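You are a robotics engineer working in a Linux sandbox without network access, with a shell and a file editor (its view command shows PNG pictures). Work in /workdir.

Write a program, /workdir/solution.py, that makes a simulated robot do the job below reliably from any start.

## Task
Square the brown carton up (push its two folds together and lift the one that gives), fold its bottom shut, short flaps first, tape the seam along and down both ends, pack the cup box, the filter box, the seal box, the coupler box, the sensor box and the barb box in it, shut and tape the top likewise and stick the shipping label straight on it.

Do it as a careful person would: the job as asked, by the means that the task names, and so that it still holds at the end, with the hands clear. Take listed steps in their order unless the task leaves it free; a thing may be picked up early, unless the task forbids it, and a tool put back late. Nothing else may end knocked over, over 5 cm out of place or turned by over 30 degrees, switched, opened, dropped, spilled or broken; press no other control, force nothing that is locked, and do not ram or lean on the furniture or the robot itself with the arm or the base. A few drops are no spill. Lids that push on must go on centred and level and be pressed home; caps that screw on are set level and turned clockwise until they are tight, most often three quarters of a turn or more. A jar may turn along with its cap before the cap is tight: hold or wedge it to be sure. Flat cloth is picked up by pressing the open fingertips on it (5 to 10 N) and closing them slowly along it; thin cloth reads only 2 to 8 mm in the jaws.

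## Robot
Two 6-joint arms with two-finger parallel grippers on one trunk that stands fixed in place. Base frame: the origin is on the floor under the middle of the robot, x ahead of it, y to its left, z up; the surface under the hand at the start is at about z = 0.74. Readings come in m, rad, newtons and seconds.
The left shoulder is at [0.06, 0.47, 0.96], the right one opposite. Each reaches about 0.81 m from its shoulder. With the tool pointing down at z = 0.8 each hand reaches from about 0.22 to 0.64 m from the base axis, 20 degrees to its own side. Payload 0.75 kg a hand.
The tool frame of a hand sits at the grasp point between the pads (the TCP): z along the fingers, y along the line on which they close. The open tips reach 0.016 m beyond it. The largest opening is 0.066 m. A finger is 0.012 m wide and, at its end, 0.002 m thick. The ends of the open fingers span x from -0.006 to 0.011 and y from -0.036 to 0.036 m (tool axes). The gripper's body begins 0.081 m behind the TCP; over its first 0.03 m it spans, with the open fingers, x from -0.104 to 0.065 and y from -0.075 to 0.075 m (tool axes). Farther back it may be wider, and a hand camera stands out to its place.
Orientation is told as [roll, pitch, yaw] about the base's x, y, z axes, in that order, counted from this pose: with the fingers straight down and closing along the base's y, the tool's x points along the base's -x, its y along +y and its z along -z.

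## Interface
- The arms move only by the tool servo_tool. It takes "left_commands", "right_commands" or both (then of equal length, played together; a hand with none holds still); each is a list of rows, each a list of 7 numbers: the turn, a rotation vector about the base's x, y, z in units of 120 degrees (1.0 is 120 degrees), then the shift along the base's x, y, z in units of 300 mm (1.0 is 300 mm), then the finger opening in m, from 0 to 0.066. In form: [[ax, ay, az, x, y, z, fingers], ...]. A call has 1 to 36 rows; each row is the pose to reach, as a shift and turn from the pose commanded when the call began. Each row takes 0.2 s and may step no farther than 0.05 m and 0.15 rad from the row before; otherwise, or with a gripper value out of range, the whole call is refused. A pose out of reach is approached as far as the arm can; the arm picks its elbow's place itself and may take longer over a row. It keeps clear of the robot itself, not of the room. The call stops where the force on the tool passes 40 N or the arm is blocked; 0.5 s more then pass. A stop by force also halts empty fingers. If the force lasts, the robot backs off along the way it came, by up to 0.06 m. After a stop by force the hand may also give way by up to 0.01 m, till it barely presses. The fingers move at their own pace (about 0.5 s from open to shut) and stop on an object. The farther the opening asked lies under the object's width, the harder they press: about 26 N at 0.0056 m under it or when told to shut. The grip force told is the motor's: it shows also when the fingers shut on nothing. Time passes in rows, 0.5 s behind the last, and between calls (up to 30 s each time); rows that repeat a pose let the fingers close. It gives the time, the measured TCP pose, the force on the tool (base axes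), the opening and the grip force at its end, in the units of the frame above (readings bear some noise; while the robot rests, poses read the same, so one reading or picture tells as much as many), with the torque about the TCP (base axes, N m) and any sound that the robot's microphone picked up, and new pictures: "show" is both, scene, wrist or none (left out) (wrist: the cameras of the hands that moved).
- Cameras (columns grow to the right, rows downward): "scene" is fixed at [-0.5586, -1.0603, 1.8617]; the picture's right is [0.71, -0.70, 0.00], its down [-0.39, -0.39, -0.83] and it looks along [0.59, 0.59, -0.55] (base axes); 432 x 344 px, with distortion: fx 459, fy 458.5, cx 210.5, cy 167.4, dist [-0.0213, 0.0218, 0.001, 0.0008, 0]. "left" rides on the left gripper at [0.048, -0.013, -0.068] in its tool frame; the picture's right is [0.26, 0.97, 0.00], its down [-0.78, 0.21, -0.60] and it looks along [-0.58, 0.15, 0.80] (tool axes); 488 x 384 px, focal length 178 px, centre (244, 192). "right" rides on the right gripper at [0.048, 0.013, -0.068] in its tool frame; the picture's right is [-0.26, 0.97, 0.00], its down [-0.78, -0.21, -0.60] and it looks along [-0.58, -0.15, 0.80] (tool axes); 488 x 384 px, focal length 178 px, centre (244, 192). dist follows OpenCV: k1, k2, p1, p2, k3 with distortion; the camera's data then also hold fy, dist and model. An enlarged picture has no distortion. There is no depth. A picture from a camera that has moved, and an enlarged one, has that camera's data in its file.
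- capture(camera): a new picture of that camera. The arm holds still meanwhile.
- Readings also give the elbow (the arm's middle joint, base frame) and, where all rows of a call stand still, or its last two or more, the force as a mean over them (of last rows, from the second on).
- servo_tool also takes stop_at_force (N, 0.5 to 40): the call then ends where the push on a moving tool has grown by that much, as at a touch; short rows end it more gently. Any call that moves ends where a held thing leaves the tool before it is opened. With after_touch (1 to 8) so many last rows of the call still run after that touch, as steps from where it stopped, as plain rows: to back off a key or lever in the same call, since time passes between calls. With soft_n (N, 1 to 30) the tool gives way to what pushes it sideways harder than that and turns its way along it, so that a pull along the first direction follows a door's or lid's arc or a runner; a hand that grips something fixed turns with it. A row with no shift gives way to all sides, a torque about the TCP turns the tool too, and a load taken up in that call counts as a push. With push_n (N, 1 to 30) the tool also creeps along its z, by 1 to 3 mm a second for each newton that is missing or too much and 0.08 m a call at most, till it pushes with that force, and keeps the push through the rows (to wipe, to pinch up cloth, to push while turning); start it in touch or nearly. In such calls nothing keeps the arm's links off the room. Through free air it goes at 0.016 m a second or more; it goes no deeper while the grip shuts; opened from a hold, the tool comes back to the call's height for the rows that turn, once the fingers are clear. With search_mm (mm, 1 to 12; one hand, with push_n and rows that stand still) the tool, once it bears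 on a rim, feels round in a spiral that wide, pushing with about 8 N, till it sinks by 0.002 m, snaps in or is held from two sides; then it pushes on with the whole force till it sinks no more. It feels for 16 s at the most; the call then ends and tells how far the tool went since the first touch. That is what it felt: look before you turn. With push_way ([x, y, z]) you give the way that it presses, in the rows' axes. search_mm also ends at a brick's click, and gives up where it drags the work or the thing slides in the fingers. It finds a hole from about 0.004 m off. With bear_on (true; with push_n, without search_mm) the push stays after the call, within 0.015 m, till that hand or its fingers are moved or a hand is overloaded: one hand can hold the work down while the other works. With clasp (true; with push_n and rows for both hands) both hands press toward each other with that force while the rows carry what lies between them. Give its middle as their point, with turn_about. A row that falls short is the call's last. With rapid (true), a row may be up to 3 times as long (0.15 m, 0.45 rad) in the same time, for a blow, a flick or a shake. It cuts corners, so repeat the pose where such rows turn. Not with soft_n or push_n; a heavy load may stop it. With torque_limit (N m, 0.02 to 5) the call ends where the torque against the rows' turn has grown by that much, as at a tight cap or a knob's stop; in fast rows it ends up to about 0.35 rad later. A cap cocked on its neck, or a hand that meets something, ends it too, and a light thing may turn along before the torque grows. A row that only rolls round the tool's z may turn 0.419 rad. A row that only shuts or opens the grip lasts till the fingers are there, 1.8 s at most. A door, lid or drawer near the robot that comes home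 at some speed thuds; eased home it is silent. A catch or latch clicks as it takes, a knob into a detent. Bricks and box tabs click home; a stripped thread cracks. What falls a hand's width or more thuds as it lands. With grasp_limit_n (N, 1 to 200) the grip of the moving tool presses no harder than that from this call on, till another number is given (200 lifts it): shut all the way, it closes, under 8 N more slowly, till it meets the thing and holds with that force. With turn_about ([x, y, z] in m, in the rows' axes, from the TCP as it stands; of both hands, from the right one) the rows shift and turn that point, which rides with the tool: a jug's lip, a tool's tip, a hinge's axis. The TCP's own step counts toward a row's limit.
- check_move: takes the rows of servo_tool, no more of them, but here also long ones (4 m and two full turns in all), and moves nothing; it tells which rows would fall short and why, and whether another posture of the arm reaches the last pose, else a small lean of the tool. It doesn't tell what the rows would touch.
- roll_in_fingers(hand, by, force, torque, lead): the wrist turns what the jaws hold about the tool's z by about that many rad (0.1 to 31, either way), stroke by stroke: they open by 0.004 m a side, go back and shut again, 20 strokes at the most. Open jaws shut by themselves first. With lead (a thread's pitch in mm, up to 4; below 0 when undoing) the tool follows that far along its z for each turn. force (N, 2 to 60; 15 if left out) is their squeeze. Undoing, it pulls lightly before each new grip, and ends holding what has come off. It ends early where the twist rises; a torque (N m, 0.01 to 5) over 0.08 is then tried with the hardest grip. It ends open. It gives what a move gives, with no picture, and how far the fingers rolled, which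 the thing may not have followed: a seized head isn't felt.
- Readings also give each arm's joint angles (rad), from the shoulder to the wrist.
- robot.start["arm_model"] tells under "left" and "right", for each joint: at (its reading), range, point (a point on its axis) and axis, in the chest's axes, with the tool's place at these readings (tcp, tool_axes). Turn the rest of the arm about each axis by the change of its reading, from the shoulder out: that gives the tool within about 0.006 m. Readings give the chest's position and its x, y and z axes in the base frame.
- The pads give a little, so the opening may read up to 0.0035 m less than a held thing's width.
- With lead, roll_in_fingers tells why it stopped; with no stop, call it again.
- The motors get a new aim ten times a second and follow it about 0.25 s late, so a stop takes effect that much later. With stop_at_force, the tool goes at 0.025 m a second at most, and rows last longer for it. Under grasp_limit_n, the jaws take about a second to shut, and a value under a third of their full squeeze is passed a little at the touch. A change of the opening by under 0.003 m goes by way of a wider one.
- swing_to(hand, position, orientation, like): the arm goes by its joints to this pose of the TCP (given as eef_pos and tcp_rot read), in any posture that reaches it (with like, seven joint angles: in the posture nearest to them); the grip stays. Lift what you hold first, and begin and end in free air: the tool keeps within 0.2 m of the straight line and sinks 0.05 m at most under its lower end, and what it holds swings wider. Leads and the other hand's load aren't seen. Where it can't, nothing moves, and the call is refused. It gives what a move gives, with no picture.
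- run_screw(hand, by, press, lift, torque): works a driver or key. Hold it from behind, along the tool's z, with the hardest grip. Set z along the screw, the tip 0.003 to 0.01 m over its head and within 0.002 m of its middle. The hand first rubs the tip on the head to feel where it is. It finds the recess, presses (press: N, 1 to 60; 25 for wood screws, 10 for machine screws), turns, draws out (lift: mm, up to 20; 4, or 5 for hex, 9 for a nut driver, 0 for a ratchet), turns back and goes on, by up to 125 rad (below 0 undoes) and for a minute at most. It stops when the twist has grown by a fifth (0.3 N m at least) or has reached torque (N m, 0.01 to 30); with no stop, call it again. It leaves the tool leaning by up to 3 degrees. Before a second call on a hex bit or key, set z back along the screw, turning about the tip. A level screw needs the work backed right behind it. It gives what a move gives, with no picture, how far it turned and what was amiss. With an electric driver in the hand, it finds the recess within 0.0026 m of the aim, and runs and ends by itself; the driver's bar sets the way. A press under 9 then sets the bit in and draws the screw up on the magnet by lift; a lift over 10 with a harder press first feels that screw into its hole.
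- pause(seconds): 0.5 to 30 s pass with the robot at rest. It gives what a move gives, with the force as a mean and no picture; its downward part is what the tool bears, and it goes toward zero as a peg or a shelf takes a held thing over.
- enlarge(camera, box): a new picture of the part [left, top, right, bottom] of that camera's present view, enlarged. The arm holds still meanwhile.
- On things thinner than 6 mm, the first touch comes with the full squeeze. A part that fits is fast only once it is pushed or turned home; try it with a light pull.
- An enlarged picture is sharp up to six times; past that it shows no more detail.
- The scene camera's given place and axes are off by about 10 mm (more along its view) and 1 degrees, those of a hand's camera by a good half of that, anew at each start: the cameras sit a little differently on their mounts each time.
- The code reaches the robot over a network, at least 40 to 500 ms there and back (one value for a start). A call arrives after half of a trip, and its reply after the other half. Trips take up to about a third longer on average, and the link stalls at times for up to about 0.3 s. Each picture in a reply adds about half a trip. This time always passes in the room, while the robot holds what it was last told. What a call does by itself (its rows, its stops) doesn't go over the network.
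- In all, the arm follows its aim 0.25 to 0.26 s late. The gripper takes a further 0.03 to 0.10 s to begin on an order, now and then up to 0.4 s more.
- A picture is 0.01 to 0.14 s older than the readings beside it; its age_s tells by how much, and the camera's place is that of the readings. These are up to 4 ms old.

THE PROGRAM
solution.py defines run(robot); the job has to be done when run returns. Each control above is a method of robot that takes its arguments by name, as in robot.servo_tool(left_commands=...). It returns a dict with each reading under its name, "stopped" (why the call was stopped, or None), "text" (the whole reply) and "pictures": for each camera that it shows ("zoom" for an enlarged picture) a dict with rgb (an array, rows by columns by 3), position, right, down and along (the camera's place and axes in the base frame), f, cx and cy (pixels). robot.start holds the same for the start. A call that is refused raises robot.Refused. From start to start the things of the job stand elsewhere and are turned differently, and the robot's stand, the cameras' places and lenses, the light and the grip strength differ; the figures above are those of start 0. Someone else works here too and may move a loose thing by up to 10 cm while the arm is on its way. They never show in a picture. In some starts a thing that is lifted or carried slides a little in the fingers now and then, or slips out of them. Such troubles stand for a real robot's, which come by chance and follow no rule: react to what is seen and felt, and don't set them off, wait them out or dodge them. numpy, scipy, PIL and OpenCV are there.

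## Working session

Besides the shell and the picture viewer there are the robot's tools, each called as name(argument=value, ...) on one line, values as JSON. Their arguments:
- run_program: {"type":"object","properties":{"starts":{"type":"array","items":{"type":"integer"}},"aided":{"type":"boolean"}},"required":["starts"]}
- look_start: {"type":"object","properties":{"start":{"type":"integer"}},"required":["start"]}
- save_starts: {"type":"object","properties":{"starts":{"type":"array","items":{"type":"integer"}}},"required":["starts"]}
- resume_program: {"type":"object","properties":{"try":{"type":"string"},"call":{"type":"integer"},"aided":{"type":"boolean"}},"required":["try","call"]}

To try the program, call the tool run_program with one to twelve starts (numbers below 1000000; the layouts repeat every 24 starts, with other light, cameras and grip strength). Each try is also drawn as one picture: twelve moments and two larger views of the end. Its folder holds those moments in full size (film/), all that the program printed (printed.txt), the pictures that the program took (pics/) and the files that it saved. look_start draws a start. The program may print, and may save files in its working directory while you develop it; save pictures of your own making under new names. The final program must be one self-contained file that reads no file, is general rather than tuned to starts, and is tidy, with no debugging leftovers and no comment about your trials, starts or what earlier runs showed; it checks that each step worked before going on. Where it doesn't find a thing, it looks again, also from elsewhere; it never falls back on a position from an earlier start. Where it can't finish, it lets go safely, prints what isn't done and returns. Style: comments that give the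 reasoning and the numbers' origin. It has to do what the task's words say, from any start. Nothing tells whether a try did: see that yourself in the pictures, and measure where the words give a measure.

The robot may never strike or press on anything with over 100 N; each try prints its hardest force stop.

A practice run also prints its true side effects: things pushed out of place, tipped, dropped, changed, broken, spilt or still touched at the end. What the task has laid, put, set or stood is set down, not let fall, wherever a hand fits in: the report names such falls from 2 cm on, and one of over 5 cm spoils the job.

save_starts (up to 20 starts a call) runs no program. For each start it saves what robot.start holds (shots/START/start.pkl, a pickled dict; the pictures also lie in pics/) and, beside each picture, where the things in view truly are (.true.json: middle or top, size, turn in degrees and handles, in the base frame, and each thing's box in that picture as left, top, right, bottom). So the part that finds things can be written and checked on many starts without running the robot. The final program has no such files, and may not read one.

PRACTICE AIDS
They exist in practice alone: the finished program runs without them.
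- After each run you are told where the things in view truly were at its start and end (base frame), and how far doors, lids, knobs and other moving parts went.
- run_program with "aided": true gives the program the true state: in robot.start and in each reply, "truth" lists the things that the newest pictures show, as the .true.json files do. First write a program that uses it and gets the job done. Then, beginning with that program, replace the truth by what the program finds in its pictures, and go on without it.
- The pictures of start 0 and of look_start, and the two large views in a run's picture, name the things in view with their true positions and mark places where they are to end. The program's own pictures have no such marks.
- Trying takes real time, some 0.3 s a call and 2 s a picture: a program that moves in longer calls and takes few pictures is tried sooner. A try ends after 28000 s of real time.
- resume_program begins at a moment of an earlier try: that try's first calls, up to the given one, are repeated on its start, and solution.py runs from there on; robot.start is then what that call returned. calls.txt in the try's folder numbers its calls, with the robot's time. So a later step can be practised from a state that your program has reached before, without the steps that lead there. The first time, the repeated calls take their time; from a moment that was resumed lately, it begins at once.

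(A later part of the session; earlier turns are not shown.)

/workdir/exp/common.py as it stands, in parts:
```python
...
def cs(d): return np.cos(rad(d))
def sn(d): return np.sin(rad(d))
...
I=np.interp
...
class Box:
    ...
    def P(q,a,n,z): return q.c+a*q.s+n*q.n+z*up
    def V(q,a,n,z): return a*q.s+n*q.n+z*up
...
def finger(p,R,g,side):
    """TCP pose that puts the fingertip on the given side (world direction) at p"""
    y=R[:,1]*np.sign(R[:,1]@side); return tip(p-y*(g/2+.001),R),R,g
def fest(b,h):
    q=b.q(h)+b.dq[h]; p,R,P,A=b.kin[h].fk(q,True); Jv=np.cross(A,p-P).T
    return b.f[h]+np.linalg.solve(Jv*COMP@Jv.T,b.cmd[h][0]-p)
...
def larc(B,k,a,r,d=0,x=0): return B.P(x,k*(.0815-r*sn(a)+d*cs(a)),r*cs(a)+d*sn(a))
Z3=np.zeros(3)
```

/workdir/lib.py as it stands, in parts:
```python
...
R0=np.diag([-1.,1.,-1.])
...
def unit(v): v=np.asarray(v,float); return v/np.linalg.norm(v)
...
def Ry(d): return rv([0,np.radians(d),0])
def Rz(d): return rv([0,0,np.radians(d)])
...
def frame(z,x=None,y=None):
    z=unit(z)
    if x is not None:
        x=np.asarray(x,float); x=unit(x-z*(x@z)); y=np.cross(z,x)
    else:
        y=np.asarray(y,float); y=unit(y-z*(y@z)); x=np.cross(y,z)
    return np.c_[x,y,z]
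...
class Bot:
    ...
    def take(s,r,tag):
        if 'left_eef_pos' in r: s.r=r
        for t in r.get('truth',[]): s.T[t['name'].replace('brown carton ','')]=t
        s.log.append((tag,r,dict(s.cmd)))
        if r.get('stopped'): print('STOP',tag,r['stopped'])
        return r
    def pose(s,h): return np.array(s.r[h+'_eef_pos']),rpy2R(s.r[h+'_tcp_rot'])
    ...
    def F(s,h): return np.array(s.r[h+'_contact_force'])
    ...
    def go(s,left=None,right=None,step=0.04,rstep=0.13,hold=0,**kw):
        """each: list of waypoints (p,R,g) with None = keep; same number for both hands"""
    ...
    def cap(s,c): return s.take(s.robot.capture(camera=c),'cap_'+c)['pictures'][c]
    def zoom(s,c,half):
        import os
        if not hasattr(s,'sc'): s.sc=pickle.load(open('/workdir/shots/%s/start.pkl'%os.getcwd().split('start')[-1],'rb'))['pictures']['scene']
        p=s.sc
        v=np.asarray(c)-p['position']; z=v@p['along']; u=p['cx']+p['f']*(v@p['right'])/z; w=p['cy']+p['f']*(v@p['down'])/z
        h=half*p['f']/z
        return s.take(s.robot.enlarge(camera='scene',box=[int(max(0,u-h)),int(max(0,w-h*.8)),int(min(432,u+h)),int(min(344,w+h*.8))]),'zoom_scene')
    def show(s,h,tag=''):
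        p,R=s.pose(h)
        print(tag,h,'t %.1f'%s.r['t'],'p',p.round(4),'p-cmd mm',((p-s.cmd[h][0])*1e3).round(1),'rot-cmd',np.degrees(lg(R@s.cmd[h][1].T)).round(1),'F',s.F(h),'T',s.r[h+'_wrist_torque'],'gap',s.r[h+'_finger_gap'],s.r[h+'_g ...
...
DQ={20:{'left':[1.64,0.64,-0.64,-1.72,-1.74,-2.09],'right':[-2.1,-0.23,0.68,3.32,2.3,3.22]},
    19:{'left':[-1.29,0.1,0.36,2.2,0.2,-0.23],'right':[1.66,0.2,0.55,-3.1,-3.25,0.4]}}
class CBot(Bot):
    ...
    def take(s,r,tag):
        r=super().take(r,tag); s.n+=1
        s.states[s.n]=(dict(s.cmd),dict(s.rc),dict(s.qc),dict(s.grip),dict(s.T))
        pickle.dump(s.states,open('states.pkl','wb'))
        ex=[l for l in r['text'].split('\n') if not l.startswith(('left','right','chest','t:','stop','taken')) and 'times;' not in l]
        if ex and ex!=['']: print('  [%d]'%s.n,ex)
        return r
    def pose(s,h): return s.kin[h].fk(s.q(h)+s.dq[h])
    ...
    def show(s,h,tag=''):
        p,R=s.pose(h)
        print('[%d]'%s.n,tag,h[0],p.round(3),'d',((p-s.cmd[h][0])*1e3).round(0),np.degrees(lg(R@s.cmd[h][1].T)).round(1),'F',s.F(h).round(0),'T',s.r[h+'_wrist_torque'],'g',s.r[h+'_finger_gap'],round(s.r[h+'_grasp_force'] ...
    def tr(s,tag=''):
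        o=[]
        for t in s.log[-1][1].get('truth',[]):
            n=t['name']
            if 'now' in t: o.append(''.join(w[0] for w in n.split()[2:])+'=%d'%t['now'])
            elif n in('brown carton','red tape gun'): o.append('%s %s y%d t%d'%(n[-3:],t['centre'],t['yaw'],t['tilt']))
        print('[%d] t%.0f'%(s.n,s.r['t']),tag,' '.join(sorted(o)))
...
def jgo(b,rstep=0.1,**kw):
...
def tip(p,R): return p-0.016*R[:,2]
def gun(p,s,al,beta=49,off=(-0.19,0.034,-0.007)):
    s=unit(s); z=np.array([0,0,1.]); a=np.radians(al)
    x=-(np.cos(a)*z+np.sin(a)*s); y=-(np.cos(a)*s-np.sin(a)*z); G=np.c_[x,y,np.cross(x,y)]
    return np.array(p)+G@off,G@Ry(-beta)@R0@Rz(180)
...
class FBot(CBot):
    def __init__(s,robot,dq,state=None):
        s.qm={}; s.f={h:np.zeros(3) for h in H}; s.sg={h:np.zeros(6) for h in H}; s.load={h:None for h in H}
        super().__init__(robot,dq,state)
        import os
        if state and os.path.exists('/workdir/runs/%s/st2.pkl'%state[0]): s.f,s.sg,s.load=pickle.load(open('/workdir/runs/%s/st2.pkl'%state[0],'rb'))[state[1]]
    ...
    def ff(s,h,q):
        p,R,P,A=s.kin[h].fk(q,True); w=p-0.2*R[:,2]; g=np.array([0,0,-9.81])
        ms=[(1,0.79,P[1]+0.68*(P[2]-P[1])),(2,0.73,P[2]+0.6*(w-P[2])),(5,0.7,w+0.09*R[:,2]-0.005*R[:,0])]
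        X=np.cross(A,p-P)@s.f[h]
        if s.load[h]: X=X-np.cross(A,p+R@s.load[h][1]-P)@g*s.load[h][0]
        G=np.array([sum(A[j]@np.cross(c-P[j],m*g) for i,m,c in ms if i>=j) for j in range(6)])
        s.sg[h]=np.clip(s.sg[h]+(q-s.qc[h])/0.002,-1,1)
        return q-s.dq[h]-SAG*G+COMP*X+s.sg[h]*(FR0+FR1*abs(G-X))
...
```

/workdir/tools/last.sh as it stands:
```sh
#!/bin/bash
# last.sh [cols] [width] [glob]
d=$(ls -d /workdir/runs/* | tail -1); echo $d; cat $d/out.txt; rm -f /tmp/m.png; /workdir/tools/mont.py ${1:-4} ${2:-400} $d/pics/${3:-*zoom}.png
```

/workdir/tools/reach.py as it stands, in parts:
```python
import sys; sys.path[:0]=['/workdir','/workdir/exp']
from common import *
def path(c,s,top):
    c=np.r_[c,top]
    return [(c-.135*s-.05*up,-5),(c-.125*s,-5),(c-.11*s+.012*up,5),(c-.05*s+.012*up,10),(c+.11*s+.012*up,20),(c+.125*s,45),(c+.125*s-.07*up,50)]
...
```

View /workdir/start0/pics/000_scene.png

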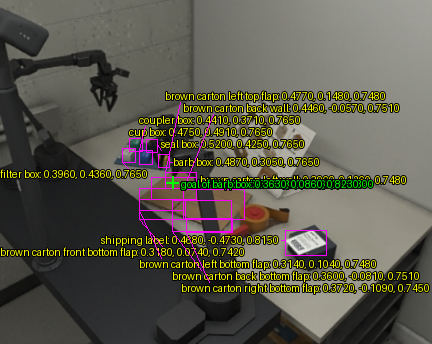

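```bash
cd /workdir; ls runs/003_start9/ runs/003_start9/pics runs/004_start2/pics runs/005_start20/pics runs/013_start20/pics runs/014_start20/pics runs/015_start20/pics; cat runs/014_start20/calls.txt | head -30; cat tools/l.sh; cat tools/mont.py; cat shots/20/pics/000_scene.true.json | head -c 5000
```

```text
runs/003_start9/:
calls.txt
film
film.png
pics
printed.txt
solution.py

runs/003_start9/pics:
000_left.json
000_left.png
000_right.json
000_right.png
000_scene.json
000_scene.png
001_zoom.json
001_zoom.png
002_zoom.json
002_zoom.png
003_zoom.json
003_zoom.png
004_zoom.json
004_zoom.png
005_zoom.json
005_zoom.png
006_zoom.json
006_zoom.png

runs/004_start2/pics:
000_left.json
000_left.png
000_right.json
000_right.png
000_scene.json
000_scene.png
001_zoom.json
001_zoom.png
002_zoom.json
002_zoom.png
003_zoom.json
003_zoom.png

runs/005_start20/pics:
000_left.json
000_left.png
000_right.json
000_right.png
000_scene.json
000_scene.png

runs/013_start20/pics:
021_right.json
021_right.png
022_left.json
022_left.png
022_right.json
022_right.png
024_left.json
024_left.png
024_right.json
024_right.png
025_zoom.json
025_zoom.png
028_left.json
028_left.png
032_left.json
032_left.png
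033_zoom.json
033_zoom.png
036_left.json
036_left.png
037_zoom.json
037_zoom.png
039_left.json
039_left.png
040_zoom.json
040_zoom.png

runs/014_start20/pics:
000_left.json
000_left.png
000_right.json
000_right.png
000_scene.json
000_scene.png
001_left.json
001_left.png
001_right.json
001_right.png
003_left.json
003_left.png
003_right.json
003_right.png
014_zoom.json
014_zoom.png
016_zoom.json
016_zoom.png
021_zoom.json
021_zoom.png
024_zoom.json
024_zoom.png
026_zoom.json
026_zoom.png
027_zoom.json
027_zoom.png

runs/015_start20/pics:
015_zoom.json
015_zoom.png
017_zoom.json
017_zoom.png
022_zoom.json
022_zoom.png
025_zoom.json
025_zoom.png
027_zoom.json
027_zoom.png
1 7.8 s servo_tool
2 10.1 s servo_tool
3 18.0 s servo_tool
4 19.7 s servo_tool
5 21.6 s servo_tool
6 22.6 s servo_tool
7 24.0 s servo_tool
8 27.4 s servo_tool
9 33.6 s servo_tool
10 33.6 s enlarge
11 37.5 s servo_tool
12 37.5 s enlarge
13 39.5 s servo_tool
14 41.5 s servo_tool
15 43.5 s servo_tool
16 43.6 s enlarge
17 46.0 s servo_tool
18 46.0 s enlarge
19 48.5 s servo_tool
20 48.5 s enlarge
21 48.6 s enlarge
#!/bin/bash
/workdir/tools/last.sh ${1:-5} ${2:-310} "${3:-*zoom}" | sed 's/[bflr][bt]f=0 //g' | cut -c1-150
#!/usr/bin/env python3
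"""mont.py cols width file... -> /tmp/m.png"""
import sys
from PIL import Image, ImageDraw
cols=int(sys.argv[1]); w=int(sys.argv[2]); fs=sys.argv[3:]
h=int(w*0.79)
M=Image.new('RGB',(w*cols,h*((len(fs)+cols-1)//cols)))
for i,f in enumerate(fs):
    im=Image.open(f).convert('RGB'); s=min(w/im.size[0],h/im.size[1])
    im=im.resize((int(im.size[0]*s),int(im.size[1]*s)),Image.LANCZOS)
    ImageDraw.Draw(im).text((3,3),'/'.join(f.replace('/pics','').split('/')[-2:]),fill=(255,255,0))
    M.paste(im,((i%cols)*w,(i//cols)*h))
M.save('/tmp/m.png')
{"time_s": 0.0, "things": [{"name": "brown carton", "centre": [0.409, 0.059, 0.742], "size": [0.22, 0.096, 0.004], "yaw": -74.0, "tilt": 0, "foot_top_z": [0.74, 0.743]}, {"name": "cup box", "centre": [0.599, 0.407, 0.765], "size": [0.056, 0.04, 0.035], "yaw": 135.0, "tilt": 0, "foot_top_z": [0.748, 0.783], "box": [110, 164, 127, 181]}, {"name": "brown carton inside", "top": [0.369, 0.047, 0.823], "size": [0.208, 0.148], "yaw": -74.0}, {"name": "filter box", "centre": [0.535, 0.478, 0.765], "size": [0.056, 0.04, 0.035], "yaw": 128.0, "tilt": 0, "foot_top_z": [0.748, 0.783], "box": [107, 189, 119, 197]}, {"name": "seal box", "centre": [0.539, 0.354, 0.765], "size": [0.056, 0.04, 0.035], "yaw": 130.0, "tilt": 0, "foot_top_z": [0.748, 0.783], "box": [130, 170, 147, 188]}, {"name": "coupler box", "centre": [0.475, 0.425, 0.765], "size": [0.056, 0.04, 0.035], "yaw": 137.0, "tilt": 0, "foot_top_z": [0.748, 0.783], "box": [122, 198, 133, 210]}, {"name": "sensor box", "centre": [0.479, 0.3, 0.765], "size": [0.056, 0.04, 0.035], "yaw": 136.0, "tilt": 0, "foot_top_z": [0.748, 0.783], "box": [151, 176, 167, 193]}, {"name": "barb box", "centre": [0.416, 0.372, 0.765], "size": [0.056, 0.04, 0.035], "yaw": 129.0, "tilt": 0, "foot_top_z": [0.748, 0.783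], "box": [143, 200, 159, 219]}, {"name": "shipping label", "centre": [0.409, -0.455, 0.815], "size": [0.076, 0.114, 0.0], "yaw": -89.0, "tilt": 0, "foot_top_z": [0.814, 0.816], "box": [324, 74, 357, 108]}, {"name": "brown carton front bottom flap", "centre": [0.324, 0.034, 0.742], "handles": [[0.283, 0.059, 0.742]], "moves": "turns", "axis": [-0.28, 0.96, 0.0], "pivot": [0.363, 0.046, 0.742], "now": 0.0, "shut_open": [90.0, 0.0], "box": [220, 165, 258, 210]}, {"name": "brown carton left bottom flap", "centre": [0.319, 0.064, 0.748], "handles": [[0.296, 0.031, 0.749]], "moves": "turns", "axis": [0.28, -0.96, 0.03], "pivot": [0.358, 0.076, 0.748], "now": 0.0, "shut_open": [90.0, 0.0], "box": [215, 165, 257, 210]}, {"name": "brown carton back bottom flap", "centre": [0.369, -0.119, 0.751], "handles": [[0.348, -0.163, 0.751]], "moves": "turns", "axis": [0.28, -0.96, 0.0], "pivot": [0.408, -0.108, 0.751], "now": 0.0, "shut_open": [90.0, 0.0], "box": [243, 124, 294, 174]}, {"name": "brown carton left wall", "centre": [0.401, 0.088, 0.748], "moves": "turns", "axis": [-0.96, -0.28, 0.0], "pivot": [0.423, 0.011, 0.749], "now": 2.0, "shut_open": [90.0, 0.0], "box": [196, 149, 241, 196]}, {"name": "brown carton back wall", "centre": [0.454, -0.094, 0.751], "moves": "turns", "axis": [-0.96, -0.28, 0.0], "pivot": [0.485, -0.2, 0.749], "now": 178.0, "shut_open": [90.0, 0.0], "box": [223, 107, 279, 165]}, {"name": "parts board", "centre": [0.513, 0.395, 0.744], "size": [0.2, 0.25, 0.008], "yaw": 132.0, "tilt": 0, "foot_top_z": [0.74, 0.748], "box": [106, 157, 173, 226]}, {"name": "brown carton left top flap", "centre": [0.482, 0.112, 0.748], "handles": [[0.513, 0.121, 0.748]], "moves": "turns", "axis": [-0.28, 0.96, -0.03], "pivot": [0.443, 0.1, 0.748], "now": 0.0, "shut_open": [90.0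, 0.0], "box": [181, 137, 223, 180]}]}
```

```bash
cd /workdir; python3 tools/mont.py 3 520 runs/003_start9/pics/00[1-6]_zoom.png runs/004_start2/pics/00[1-3]_zoom.png; cat runs/014_start20/solution.py
```

```text
import sys
sys.path.insert(0,"/workdir")
from lib import *
def run(robot):
    b=CBot(robot,DQ[20])
    RL=frame([0,-1,0.1],x=[0,0,1])
    RL=frame([0,-1,-1],x=[0,0,-1])
    jgo(b,right=([0.36,-0.3,0.95],R0),left=([0.42,0.1,0.84],RL),show='wrist')
    g=b.T['red tape gun']; G=Rz(g['yaw']); hp=np.array(g['handles'][0])+G@[0.045,0,-0.007]
    R=G@Ry(-35)@R0@Rz(180)
    jgo(b,right=(hp+0.08*up,R,0.06))
    b.go(right=(hp,),step=0.015,hold=1); b.show('right')
    b.go(right=(hp+(hp-b.pose('right')[0]),),hold=1); b.show('right')
    b.go(right=(None,None,0),hold=2); b.show('right'); b.tr()
    b.go(right=(hp+[0,0,0.2],),step=0.015); b.show('right'); b.tr()
    s=unit([-1,0,0]); p=np.array([0.48,-0.1,0.765])
    def rep(t): b.show('right',t); b.take(robot.enlarge(camera='left',box=[170,90,350,232]),'z'); b.tr()
    jgo(b,right=gun(p+0.08*up,s,20)); rep('above')
    b.go(right=gun(p-0.012*up,s,20),step=0.006); rep('down')
    for k in (0.04,0.08,0.12):
        b.go(right=gun(p+k*s-0.012*up,s,20),step=0.006); b.show('right',k); b.tr()
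    rep('')
    b.go(right=gun(p+0.15*s+0.03*up,s,20),step=0.006); rep('up')
    b.go(right=gun(p+0.18*s+0.07*up,s,20),step=0.006); rep('up2')
    b.zoom([0.4,-0.07,0.78],0.2)
```

View /tmp/m.png

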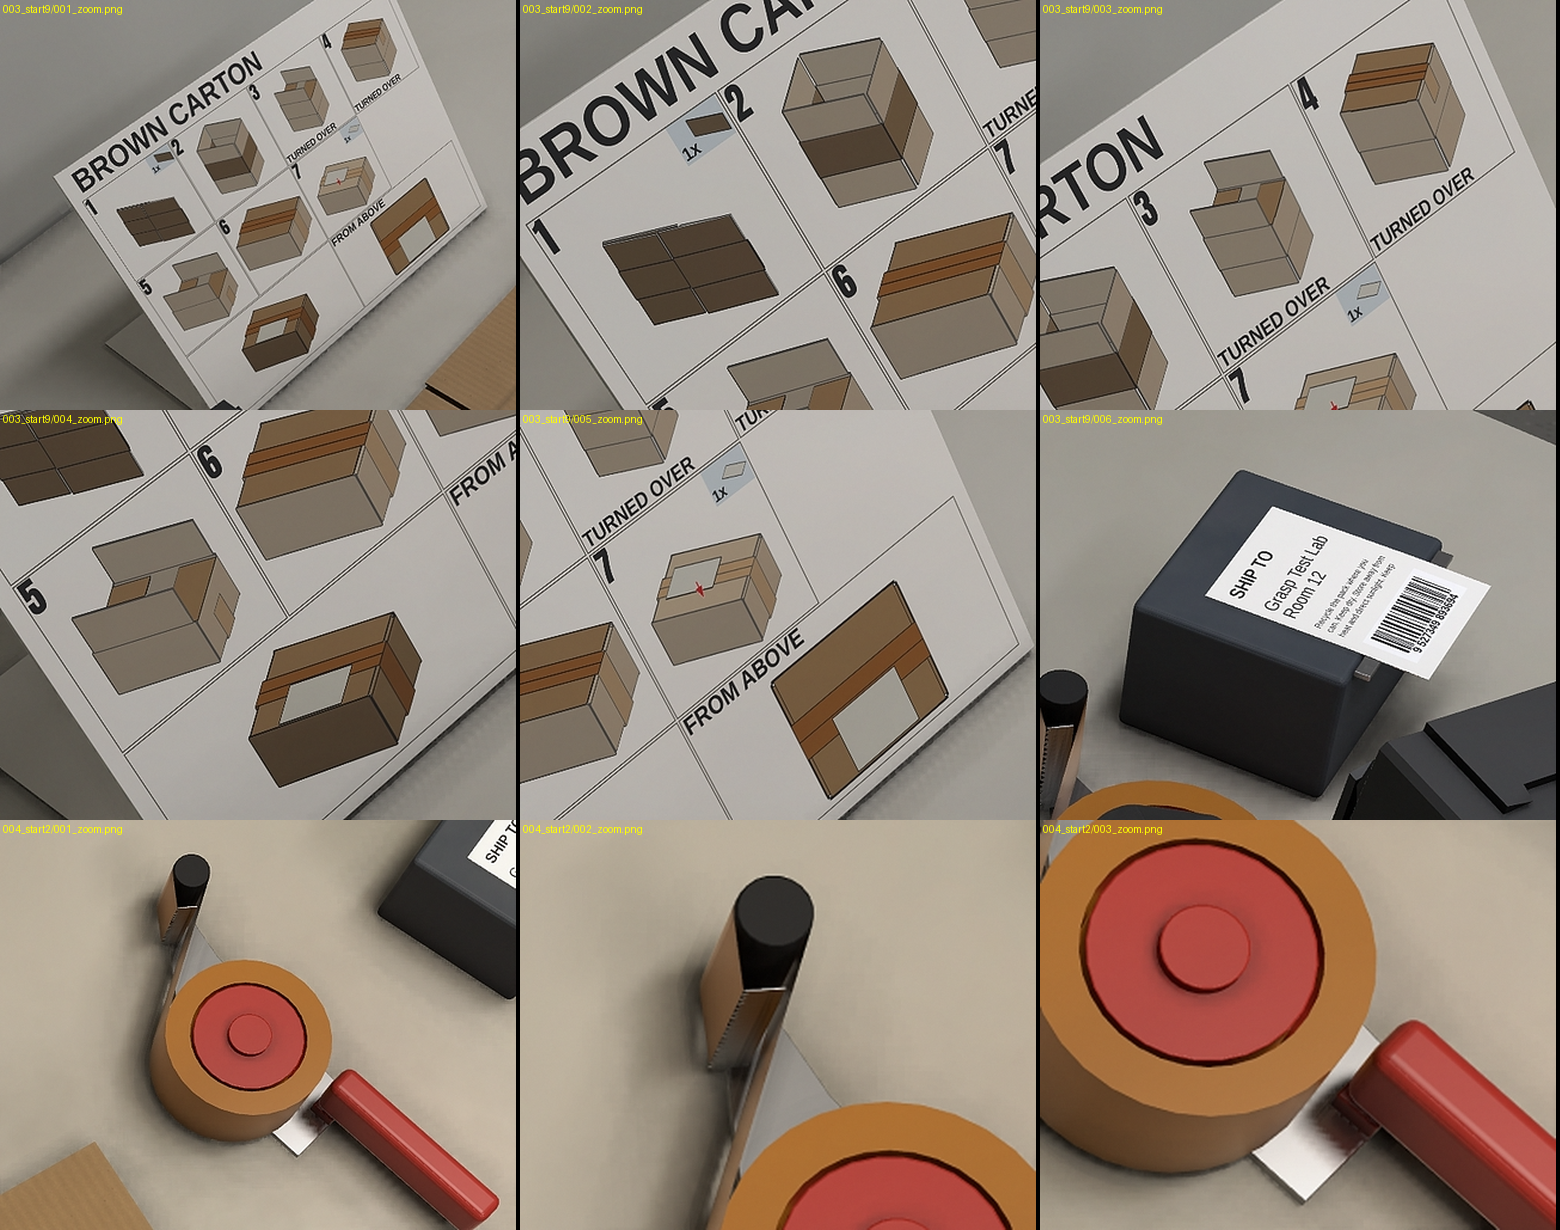

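```bash
cd /workdir; cat > solution.py <<'EOF'
import sys
sys.path[:0]=["/workdir","/workdir/exp"]
from common import *
def run(robot):
    b=FBot(robot,DQ[20],('028_start20',84))
    B=Box([.390,-.027],146.6,.9165); M=np.c_[B.s,B.n,up]
    def rep(z=1):
        for h in H: print('   ',h[0],'d',((b.pose(h)[0]-b.cmd[h][0])@M*1e3).round(),'Fest',(fest(b,h)@M).round(1),end='')
        print()
        if z: b.zoom([.39,-.04,.92],.2)
        b.tr()
    def pin(a,g,out=0):
        e=B.V(0,-sn(a),cs(a)); z=-(cs(25)*B.s+sn(25)*e); R=frame(z,x=-e)
        return larc(B,1,a,.055,0,.095)-out*z,R,g
    b.go(left=[pin(a,0) for a in (50,40,30)],step=.008); b.go(left=pin(30,.04),hold=2); b.go(left=pin(30,.04,.07),step=.02); rep()
    def lf(a,d=0,z=0,g=.01,x=.08): R=B.R(40,I(a,[30,90],[25,8]),B.s); return tip(larc(B,1,a,.05,.006+d,x)+z*up,R),R,g
    jgo(b,left=lf(30,.03,.03,x=.14)); b.go(left=[lf(30,.03),lf(30)],step=.015)
    b.go(left=[lf(a) for a in range(30,91,10)],step=.006,F={'left':-5*up}); rep()
    R=B.R(40,8,B.s)
    b.go(left=[finger(B.P(.08,.034,.002),R,g,B.n) for g in np.linspace(.01,.066,12)]); 
    R=B.R(40,0,B.s)
    b.go(left=finger(B.P(.08,.034,.002),R,.066,B.n),rstep=.04,F={'left':-10*up}); rep(0)
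    p,R=b.cmd['right']; b.go(right=[(p+B.V(0,-.03,.05),),(p+B.V(-.1,-.05,.12),)],step=.015,F={'right':Z3}); rep()
    g=b.T['red tape gun']; print(g); G=Rz(g['yaw']); hp=np.array(g['handles'][0])+G@[0.045,0,-0.007]
    R=G@Ry(-35)@R0@Rz(180)
    jgo(b,right=(hp+0.22*up,R,0.06))
    b.go(right=(hp,),step=0.02,hold=1); b.show('right')
    b.go(right=(None,None,0),hold=3); b.show('right'); b.tr()
    b.load['right']=(.35,np.array([-.05,0,.05]))
    b.go(right=(hp+[0,0,0.25],),step=0.015); b.show('right'); b.tr()
    jgo(b,right=gun(B.P(-.16,0,-.03),B.s,0)); rep()
EOF
```

```text
(no output)
```

resume_program(try="028_start20", call=84, aided=true)

```text
start 20: the program ran to its end; ended at 208 s after 20 calls; force stops 0; side effects: carton back bottom is still touched; carton front bottom is still touched; tape gun is still touched; picture: runs/029_start20/film.png
truly, at the start (base frame, m): brown carton middle [0.409, 0.059, 0.742], turned -74.0 degrees; cup box middle [0.599, 0.407, 0.765], turned 135.0 degrees; brown carton inside top [0.369, 0.047, 0.823], turned -74.0 degrees; filter box middle [0.535, 0.478, 0.765], turned 128.0 degrees; seal box middle [0.539, 0.354, 0.765], turned 130.0 degrees; coupler box middle [0.475, 0.425, 0.765], turned 137.0 degrees; sensor box middle [0.479, 0.3, 0.765], turned 136.0 degrees; barb box middle [0.416, 0.372, 0.765], turned 129.0 degrees; shipping label middle [0.409, -0.455, 0.815], turned -89.0 degrees; brown carton front bottom flap middle [0.324, 0.034, 0.742], turned to 0.0 degrees (shut 90.0, open 0.0); brown carton left bottom flap middle [0.319, 0.064, 0.748], turned to 0.0 degrees (shut 90.0, open 0.0); brown carton back bottom flap middle [0.369, -0.119, 0.751], turned to 0.0 degrees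 (shut 90.0, open 0.0); brown carton left wall middle [0.401, 0.088, 0.748], turned to 2.0 degrees (shut 90.0, open 0.0); brown carton back wall middle [0.454, -0.094, 0.751], turned to 178.0 degrees (shut 90.0, open 0.0); parts board middle [0.513, 0.395, 0.744], turned 132.0 degrees; brown carton left top flap middle [0.482, 0.112, 0.748], turned to 0.0 degrees (shut 90.0, open 0.0)
truly, at the end (base frame, m): brown carton middle [0.342, -0.099, 0.869], turned -33.0 degrees; cup box middle [0.599, 0.407, 0.765], turned 135.0 degrees; brown carton inside top [0.386, -0.03, 0.911], turned -33.0 degrees; filter box middle [0.535, 0.478, 0.765], turned 128.0 degrees; seal box middle [0.539, 0.354, 0.765], turned 130.0 degrees; coupler box middle [0.475, 0.425, 0.765], turned 137.0 degrees; sensor box middle [0.479, 0.3, 0.765], turned 136.0 degrees; barb box middle [0.416, 0.372, 0.765], turned 129.0 degrees; shipping label middle [0.409, -0.455, 0.815], turned -89.0 degrees; brown carton left bottom flap middle [0.326, 0.009, 0.913], turned to 90.0 degrees (shut 90.0, open 0.0); red tape gun middle [0.57, -0.136, 1.039], turned 63.0 degrees; brown carton left wall middle [0.292, 0.031, 0.869], turned to 90.1 degrees (shut 90.0, open 0.0); brown carton back bottom flap middle [0.408, 0.005, 0.917], turned to 90.2 degrees (shut 90.0, open 0.0); brown carton front bottom flap middle [0.364, -0.065, 0.917], turned to 90.3 degrees (shut 90.0, open 0.0); brown carton back wall middle [0.43, 0.039, 0.869], turned to 89.9 degrees (shut 90.0, open 0.0); brown carton left top flap middle [0.292, 0.031, 0.784], turned to -0.0 degrees (shut 90.0, open 0.0)
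truly, parts that move: brown carton front bottom flap turns from 90 (shut) to 0 (open) degrees: 0 at the start, 0 to 90.3 on the way, 90.3 at the end; brown carton left bottom flap turns from 90 (shut) to 0 (open) degrees: 0 at the start, -1.3 to 93.1 on the way, 90 at the end; brown carton back bottom flap turns from 90 (shut) to 0 (open) degrees: 0 at the start, -1 to 90.3 on the way, 90.2 at the end; brown carton left wall turns from 90 (shut) to 0 (open) degrees: 2 at the start, 2 to 90.9 on the way, 90.1 at the end; brown carton back wall turns from 90 (shut) to 0 (open) degrees: 178 at the start, 89.1 to 178 on the way, 89.9 at the end; brown carton left top flap turns from 90 (shut) to 0 (open) degrees: 0 at the start, 0 to 0 on the way, -0 at the end; brown carton right bottom flap turns from 90 (shut) to 0 (open) degrees: 0.6 at the start, 0.6 to 97.2 on the way, 90 at the end; brown carton right wall turns from 90 (shut) to 0 (open) degrees: 90.1 at the start, 89.4 to 90.9 on the way, 90.2 at the end
```

```bash
cd /workdir; tools/l.sh 4 390
```

```text
/workdir/runs/029_start20
    l d [-1. -2. -2.] Fest [4.1 2.  2.2]    r d [-0.  0.  0.] Fest [ 0.1 -0.8 -3.5]
[88] t161  bbf=29 bw=89 fbf=90 lbf=89 lw=90 rbf=89 rw=90 ton [0.345, -0.094, 0.869] y-33 t90
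jgo left [ 0.84 -0.18  2.1   0.37  0.5   0.15]
    l d [-2.  6.  2.] Fest [-0.8 -2.2 -6.4]    r d [-0.  0.  0.] Fest [ 0.1 -0.8 -3.5]
[93] t176  bbf=90 bw=89 fbf=90 lbf=89 lw=90 rbf=89 rw=90 ton [0.345, -0.094, 0.869] y-33 t90
    l d [-3.  9.  5.] Fest [ -4.5  -4.5 -14.3]    r d [-0. -0. -1.] Fest [ 0.1  0.5 -3.6]
[95] t180  bbf=89 bw=89 fbf=90 lbf=90 lw=90 rbf=90 rw=90 ton [0.345, -0.094, 0.869] y-33 t90
    l d [-3.  4.  5.] Fest [ -0.8  -1.6 -12.8]    r d [ 0.  1. -1.] Fest [ 0.4 -2.4  0.8]
[97] t184  bbf=90 bw=89 fbf=90 lbf=90 lw=90 rbf=90 ton [0.342, -0.098, 0.869] y-33 t90
{'name': 'red tape gun', 'centre': [0.438, -0.283, 0.769], 'size': [0.307, 0.125, 0.058], 'yaw': 7.0, 'tilt': 0, 'foot_top_z': [0.74, 0.798], 'handles
jgo right [ 0.6  -0.23  2.21 -0.45  0.65 -2.37]
[99]  r 392 -307 763 | d 0 -2 1 | F -2 -2 2 | g 60.6
[100]  r 393 -307 762 | d 1 -2 0 | F -3 -2 4 | g 21.9
[100] t195  bbf=90 bw=89 fbf=90 gun [0.438, -0.282, 0.769] y7 t0 lbf=90 lw=90 ton [0.342, -0.098, 0.869] y-33 t90
[101]  r 391 -308 1009 | d -1 -2 -3 | F 0 0 -7 | g 21.9
[101] t199  bbf=90 bw=89 fbf=90 gun [0.439, -0.281, 1.009] y8 t11 lbf=90 lw=90 ton [0.342, -0.099, 0.869] y-33 t90
jgo right [ 0.5   0.45  1.05  0.37  1.02 -0.58]
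    l d [-3.  2.  5.] Fest [  0.3  -0.8 -12.2]    r d [0. 0. 3.] Fest [-0.1  0.2 -1. ]
[104] t208  bbf=90 bw=89 fbf=90 gun [0.57, -0.136, 1.039] y63 t91 lbf=90 lw=90 ton [0.342, -0.099, 0.869] y-33 t90
```

View /tmp/m.png

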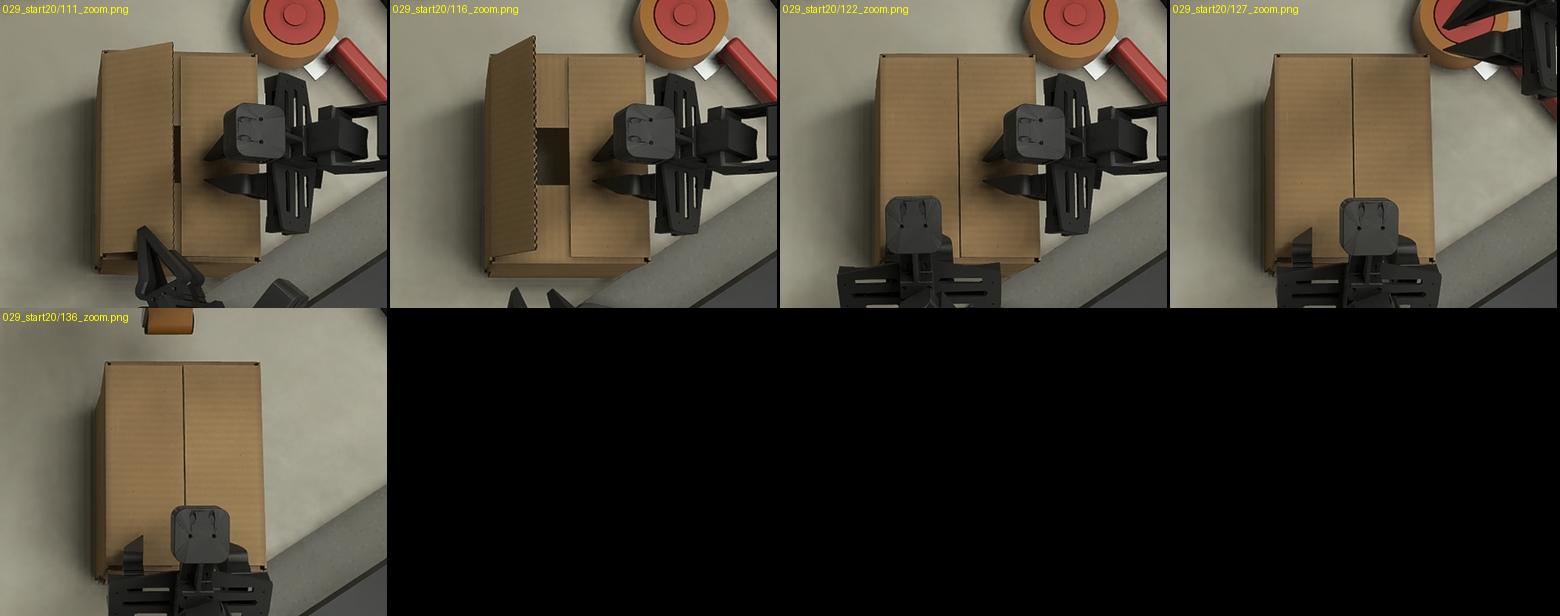

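```bash
cd /workdir; cat >> exp/common.py <<'EOF'
def gunpose(b):
    """roller centre and gun axes in the tool frame, from the truth"""
    g=b.T['red tape gun']; p,R=b.pose('right'); c=np.array(g['centre']); h=np.array(g['handles'][0])
    y=-R[:,1]; v=c-h; x=unit(v-(v@y)*y); G=np.c_[x,y,np.cross(x,y)]
    ro=c+G@[.1415,-.0505,0]
    o,Gt=R.T@(ro-p),R.T@G
    print('gun in tool',o.round(4),'beta',np.degrees(np.arcsin(Gt[2,0])).round(1),'tcp in gun',(-Gt.T@o).round(4),'vy',round(v@y,4))
    return o,Gt
def gunat(gp,p,s,al):
    o,Gt=gp; x=-(cs(al)*up+sn(al)*s); y=-(cs(al)*s-sn(al)*up); G=np.c_[x,y,np.cross(x,y)]; R=G@Gt.T
    return p-R@o,R
EOF
python3 - <<'EOF'
import re
s=open('/workdir/lib.py').read()
s=s.replace("X=np.cross(A,p-P)@s.f[h]\n","X=np.cross(A,p+R@s.fo.get(h,np.zeros(3))-P)@s.f[h]\n").replace("s.qm={}; s.f=","s.fo={}; s.qm={}; s.f=")
open('/workdir/lib.py','w').write(s)
EOF
cat > solution.py <<'EOF'
import sys
sys.path[:0]=["/workdir","/workdir/exp"]
from common import *
def run(robot):
    b=FBot(robot,DQ[20],('029_start20',104))
    B=Box([.386,-.030],147,.9165); M=np.c_[B.s,B.n,up]
    def rep(z=1):
        if z: b.zoom([.45,-.07,.92],.13)
        o,_=gunpose(b); p,R=b.pose('right'); print('   roller',((p+R@o-B.c)@M*1e3).round(),'F',(b.F('right')@M).round(1))
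        b.tr()
    gp=gunpose(b); rep(0); b.fo['right']=gp[0]; b.load['right']=(.35,gp[0]+gp[1]@[-.125,.045,0])
    at=lambda a,z,al=0:gunat(gp,B.P(a,0,z),B.s,al)
    b.go(right=at(-.14,-.05),step=.01); rep(0)
    b.go(right=at(-.125,-.05),step=.005); b.go(right=(None,),hold=4,F={'right':5*B.s}); rep()
    b.go(right=at(-.125,-.0),step=.005); rep()
    b.go(right=[at(-.113-.012*cs(t),.012*sn(t)) for t in range(0,91,15)],F={'right':-8*up}); rep()
    b.go(right=at(-.07,.012,10),step=.005); rep()
    b.go(right=at(-.02,.012,20),step=.005); rep()
    b.cap('left')
EOF
```

```text
(no output)
```

resume_program(try="029_start20", call=104, aided=true)

```text
start 20: the program ran to its end; ended at 225 s after 13 calls; force stops 0; side effects: carton back bottom is still touched; carton front bottom is still touched; tape gun is still touched; picture: runs/030_start20/film.png
truly, at the start (base frame, m): brown carton middle [0.409, 0.059, 0.742], turned -74.0 degrees; cup box middle [0.599, 0.407, 0.765], turned 135.0 degrees; brown carton inside top [0.369, 0.047, 0.823], turned -74.0 degrees; filter box middle [0.535, 0.478, 0.765], turned 128.0 degrees; seal box middle [0.539, 0.354, 0.765], turned 130.0 degrees; coupler box middle [0.475, 0.425, 0.765], turned 137.0 degrees; sensor box middle [0.479, 0.3, 0.765], turned 136.0 degrees; barb box middle [0.416, 0.372, 0.765], turned 129.0 degrees; shipping label middle [0.409, -0.455, 0.815], turned -89.0 degrees; brown carton front bottom flap middle [0.324, 0.034, 0.742], turned to 0.0 degrees (shut 90.0, open 0.0); brown carton left bottom flap middle [0.319, 0.064, 0.748], turned to 0.0 degrees (shut 90.0, open 0.0); brown carton back bottom flap middle [0.369, -0.119, 0.751], turned to 0.0 degrees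 (shut 90.0, open 0.0); brown carton left wall middle [0.401, 0.088, 0.748], turned to 2.0 degrees (shut 90.0, open 0.0); brown carton back wall middle [0.454, -0.094, 0.751], turned to 178.0 degrees (shut 90.0, open 0.0); parts board middle [0.513, 0.395, 0.744], turned 132.0 degrees; brown carton left top flap middle [0.482, 0.112, 0.748], turned to 0.0 degrees (shut 90.0, open 0.0)
truly, at the end (base frame, m): brown carton middle [0.331, -0.104, 0.871], turned -34.0 degrees; cup box middle [0.599, 0.407, 0.765], turned 135.0 degrees; brown carton inside top [0.375, -0.035, 0.914], turned -34.0 degrees; filter box middle [0.535, 0.478, 0.765], turned 128.0 degrees; seal box middle [0.539, 0.354, 0.765], turned 130.0 degrees; coupler box middle [0.475, 0.425, 0.765], turned 137.0 degrees; sensor box middle [0.479, 0.3, 0.765], turned 136.0 degrees; barb box middle [0.416, 0.372, 0.765], turned 129.0 degrees; shipping label middle [0.409, -0.455, 0.815], turned -89.0 degrees; brown carton left bottom flap middle [0.316, 0.005, 0.914], turned to 90.0 degrees (shut 90.0, open 0.0); red tape gun middle [0.449, -0.083, 1.064], turned -43.0 degrees; brown carton left wall middle [0.284, 0.027, 0.868], turned to 90.2 degrees (shut 90.0, open 0.0); brown carton back bottom flap middle [0.398, -0.001, 0.92], turned to 90.3 degrees (shut 90.0, open 0.0); brown carton front bottom flap middle [0.352, -0.069, 0.919], turned to 90.3 degrees (shut 90.0, open 0.0); brown carton back wall middle [0.422, 0.032, 0.872], turned to 89.8 degrees (shut 90.0, open 0.0); brown carton left top flap middle [0.286, 0.025, 0.783], turned to -0.0 degrees (shut 90.0, open 0.0)
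truly, parts that move: brown carton front bottom flap turns from 90 (shut) to 0 (open) degrees: 0 at the start, 0 to 90.3 on the way, 90.3 at the end; brown carton left bottom flap turns from 90 (shut) to 0 (open) degrees: 0 at the start, 0 to 90 on the way, 90 at the end; brown carton back bottom flap turns from 90 (shut) to 0 (open) degrees: 0 at the start, 0 to 90.3 on the way, 90.3 at the end; brown carton left wall turns from 90 (shut) to 0 (open) degrees: 2 at the start, 2 to 90.3 on the way, 90.2 at the end; brown carton back wall turns from 90 (shut) to 0 (open) degrees: 178 at the start, 89.7 to 178 on the way, 89.8 at the end; brown carton left top flap turns from 90 (shut) to 0 (open) degrees: 0 at the start, 0 to 0 on the way, -0 at the end; brown carton right bottom flap turns from 90 (shut) to 0 (open) degrees: 89.7 at the start, 89.7 to 90 on the way, 90 at the end; brown carton right wall turns from 90 (shut) to 0 (open) degrees: 89.4 at the start, 89.4 to 90.3 on the way, 90.2 at the end
```

```bash
cd /workdir; tools/l.sh 3 480 '*'
```

```text
/workdir/runs/030_start20
gun in tool [0.1175 0.0339 0.1394] beta 49.7 tcp in gun [-0.1823  0.0339  0.0006] vy 0.0168
gun in tool [0.1175 0.0339 0.1394] beta 49.7 tcp in gun [-0.1823  0.0339  0.0006] vy 0.0168
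   roller [-162.   14.  -19.] F [ 3.4 -5.8 -7.5]
[104] t208  bbf=90 bw=89 fbf=90 gun [0.57, -0.136, 1.039] y63 t91 lbf=90 lw=90 ton [0.342, -0.099, 0.869] y-33 t90
gun in tool [0.1178 0.0326 0.1401] beta 50.0 tcp in gun [-0.183   0.0326 -0.0002] vy 0.0177
   roller [-142.    1.  -52.] F [-3.4  7.7 -2.9]
[105] t209  bbf=90 bw=89 fbf=90 gun [0.548, -0.135, 1.006] y134 t90 lbf=90 lw=90 ton [0.342, -0.099, 0.869] y-33 t90
gun in tool [0.1182 0.0318 0.1395] beta 50.0 tcp in gun [-0.1829  0.0318 -0.0008] vy 0.0194
   roller [-121.    1.  -52.] F [-7.4  4.6 -3.9]
[108] t212  bbf=90 bw=89 fbf=90 gun [0.531, -0.123, 1.006] y-37 t90 lbf=90 lw=90 ton [0.342, -0.099, 0.869] y-33 t90
  [109] ['heard: rip']
gun in tool [0.116 0.032 0.14 ] beta 50.6 tcp in gun [-0.1818  0.032  -0.0008] vy 0.0213
   roller [-118.    4.    1.] F [-1.6 -6.  -6.7]
[110] t215  bbf=90 bw=89 fbf=90 gun [0.529, -0.121, 1.059] y-14 t91 lbf=90 lw=90 ton [0.341, -0.099, 0.869] y-33 t90
gun in tool [0.1166 0.0315 0.1405] beta 50.8 tcp in gun [-0.1826  0.0315 -0.0015] vy 0.0209
   roller [-120.   -7.   -5.] F [-2.9  4.2 -2.3]
[112] t217  bbf=90 bw=89 fbf=90 gun [0.526, -0.126, 1.053] y-54 t89 lbf=90 lw=90 ton [0.341, -0.099, 0.869] y-33 t90
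gun in tool [0.1151 0.0292 0.142 ] beta 51.7 tcp in gun [-0.1827  0.0292 -0.0024] vy 0.0278
   roller [-108.  -11.  -12.] F [-7.8  6.5 -3.1]
[114] t221  bbf=90 bw=89 fbf=90 gun [0.49, -0.107, 1.053] y-39 t88 lbf=90 lw=90 ton [0.34, -0.1, 0.869] y-33 t90
gun in tool [0.1157 0.0252 0.1386] beta 51.2 tcp in gun [-0.1805  0.0252 -0.0032] vy 0.0329
   roller [-93. -16.  -2.] F [-12.3   6.9  -2.7]
[116] t225  bbf=90 bw=89 fbf=90 gun [0.449, -0.083, 1.064] y-43 t80 lbf=90 lw=90 ton [0.331, -0.104, 0.871] y-34 t90
```

View /tmp/m.png

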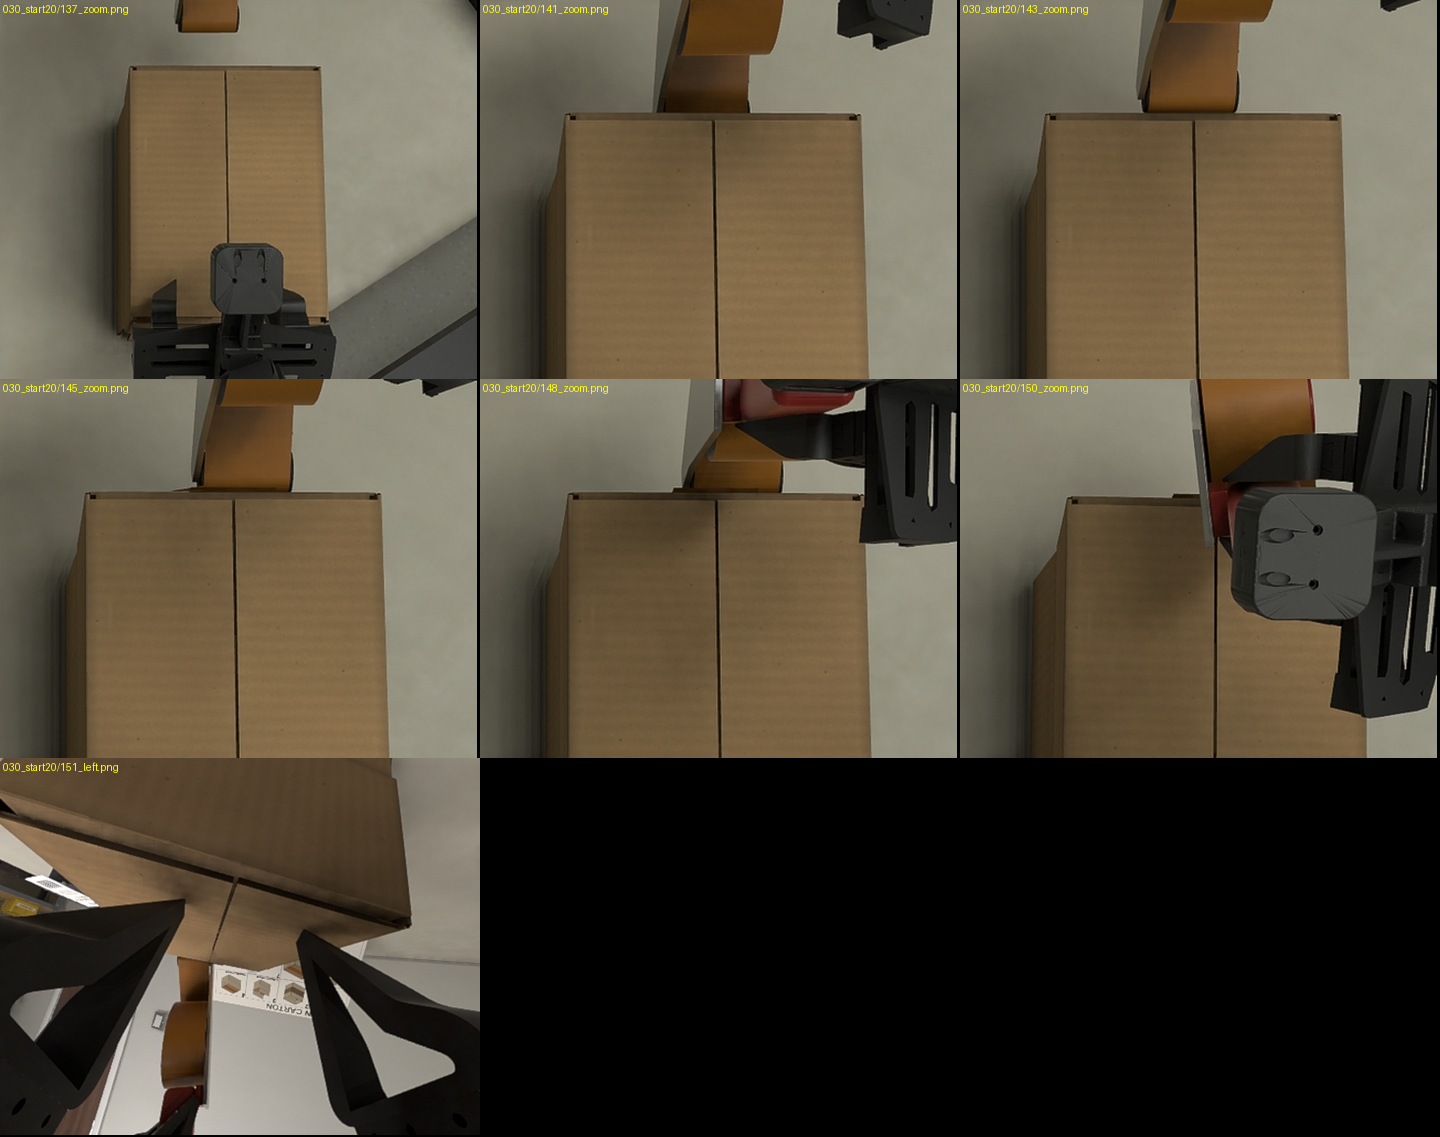

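```bash
cd /workdir; sed -i "s/^    print('gun in tool'/    if pr: print('gun in tool'/; s/def gunpose(b):/def gunpose(b,pr=0):/" exp/common.py
cat > solution.py <<'EOF'
import sys
sys.path[:0]=["/workdir","/workdir/exp"]
from common import *
def run(robot):
    b=FBot(robot,DQ[20],('030_start20',110))
    B=Box([.386,-.030],147,.9165); M=np.c_[B.s,B.n,up]
    def rep(z=1):
        if z: b.zoom([.40,-.04,.92],.16); b.take(robot.enlarge(camera='left',box=[150,130,310,260]),'z')
        o,_=gunpose(b); p,R=b.pose('right'); print('   roller',((p+R@o-B.c)@M*1e3).round(),'F',(b.F('right')@M).round(1))
        b.tr()
    gp=gunpose(b); b.fo['right']=gp[0]
    at=lambda a,z,al=0:gunat(gp,B.P(a,0,z),B.s,al)
    b.go(right=at(-.125,.025),step=.005,F={'right':3*up}); rep(0)
    b.go(right=at(-.10,.022),step=.005,F={'right':3*B.s}); rep(0)
    b.go(right=at(-.095,.014),step=.003);  b.go(right=(None,),hold=3,F={'right':3*B.s-5*up}); rep()
    b.go(right=at(-.05,.014,-10),step=.005); rep()
    b.go(right=at(-.0,.014,-20),step=.005); rep()
    p,R=b.cmd['left']; b.go(left=(p+.01*up,),step=.002,F={'left':Z3}); rep(0)
    b.go(left=(p+.04*up,),step=.005); rep()
    b.take(robot.pause(seconds=10),'p'); rep(0)
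EOF
```

```text
(no output)
```

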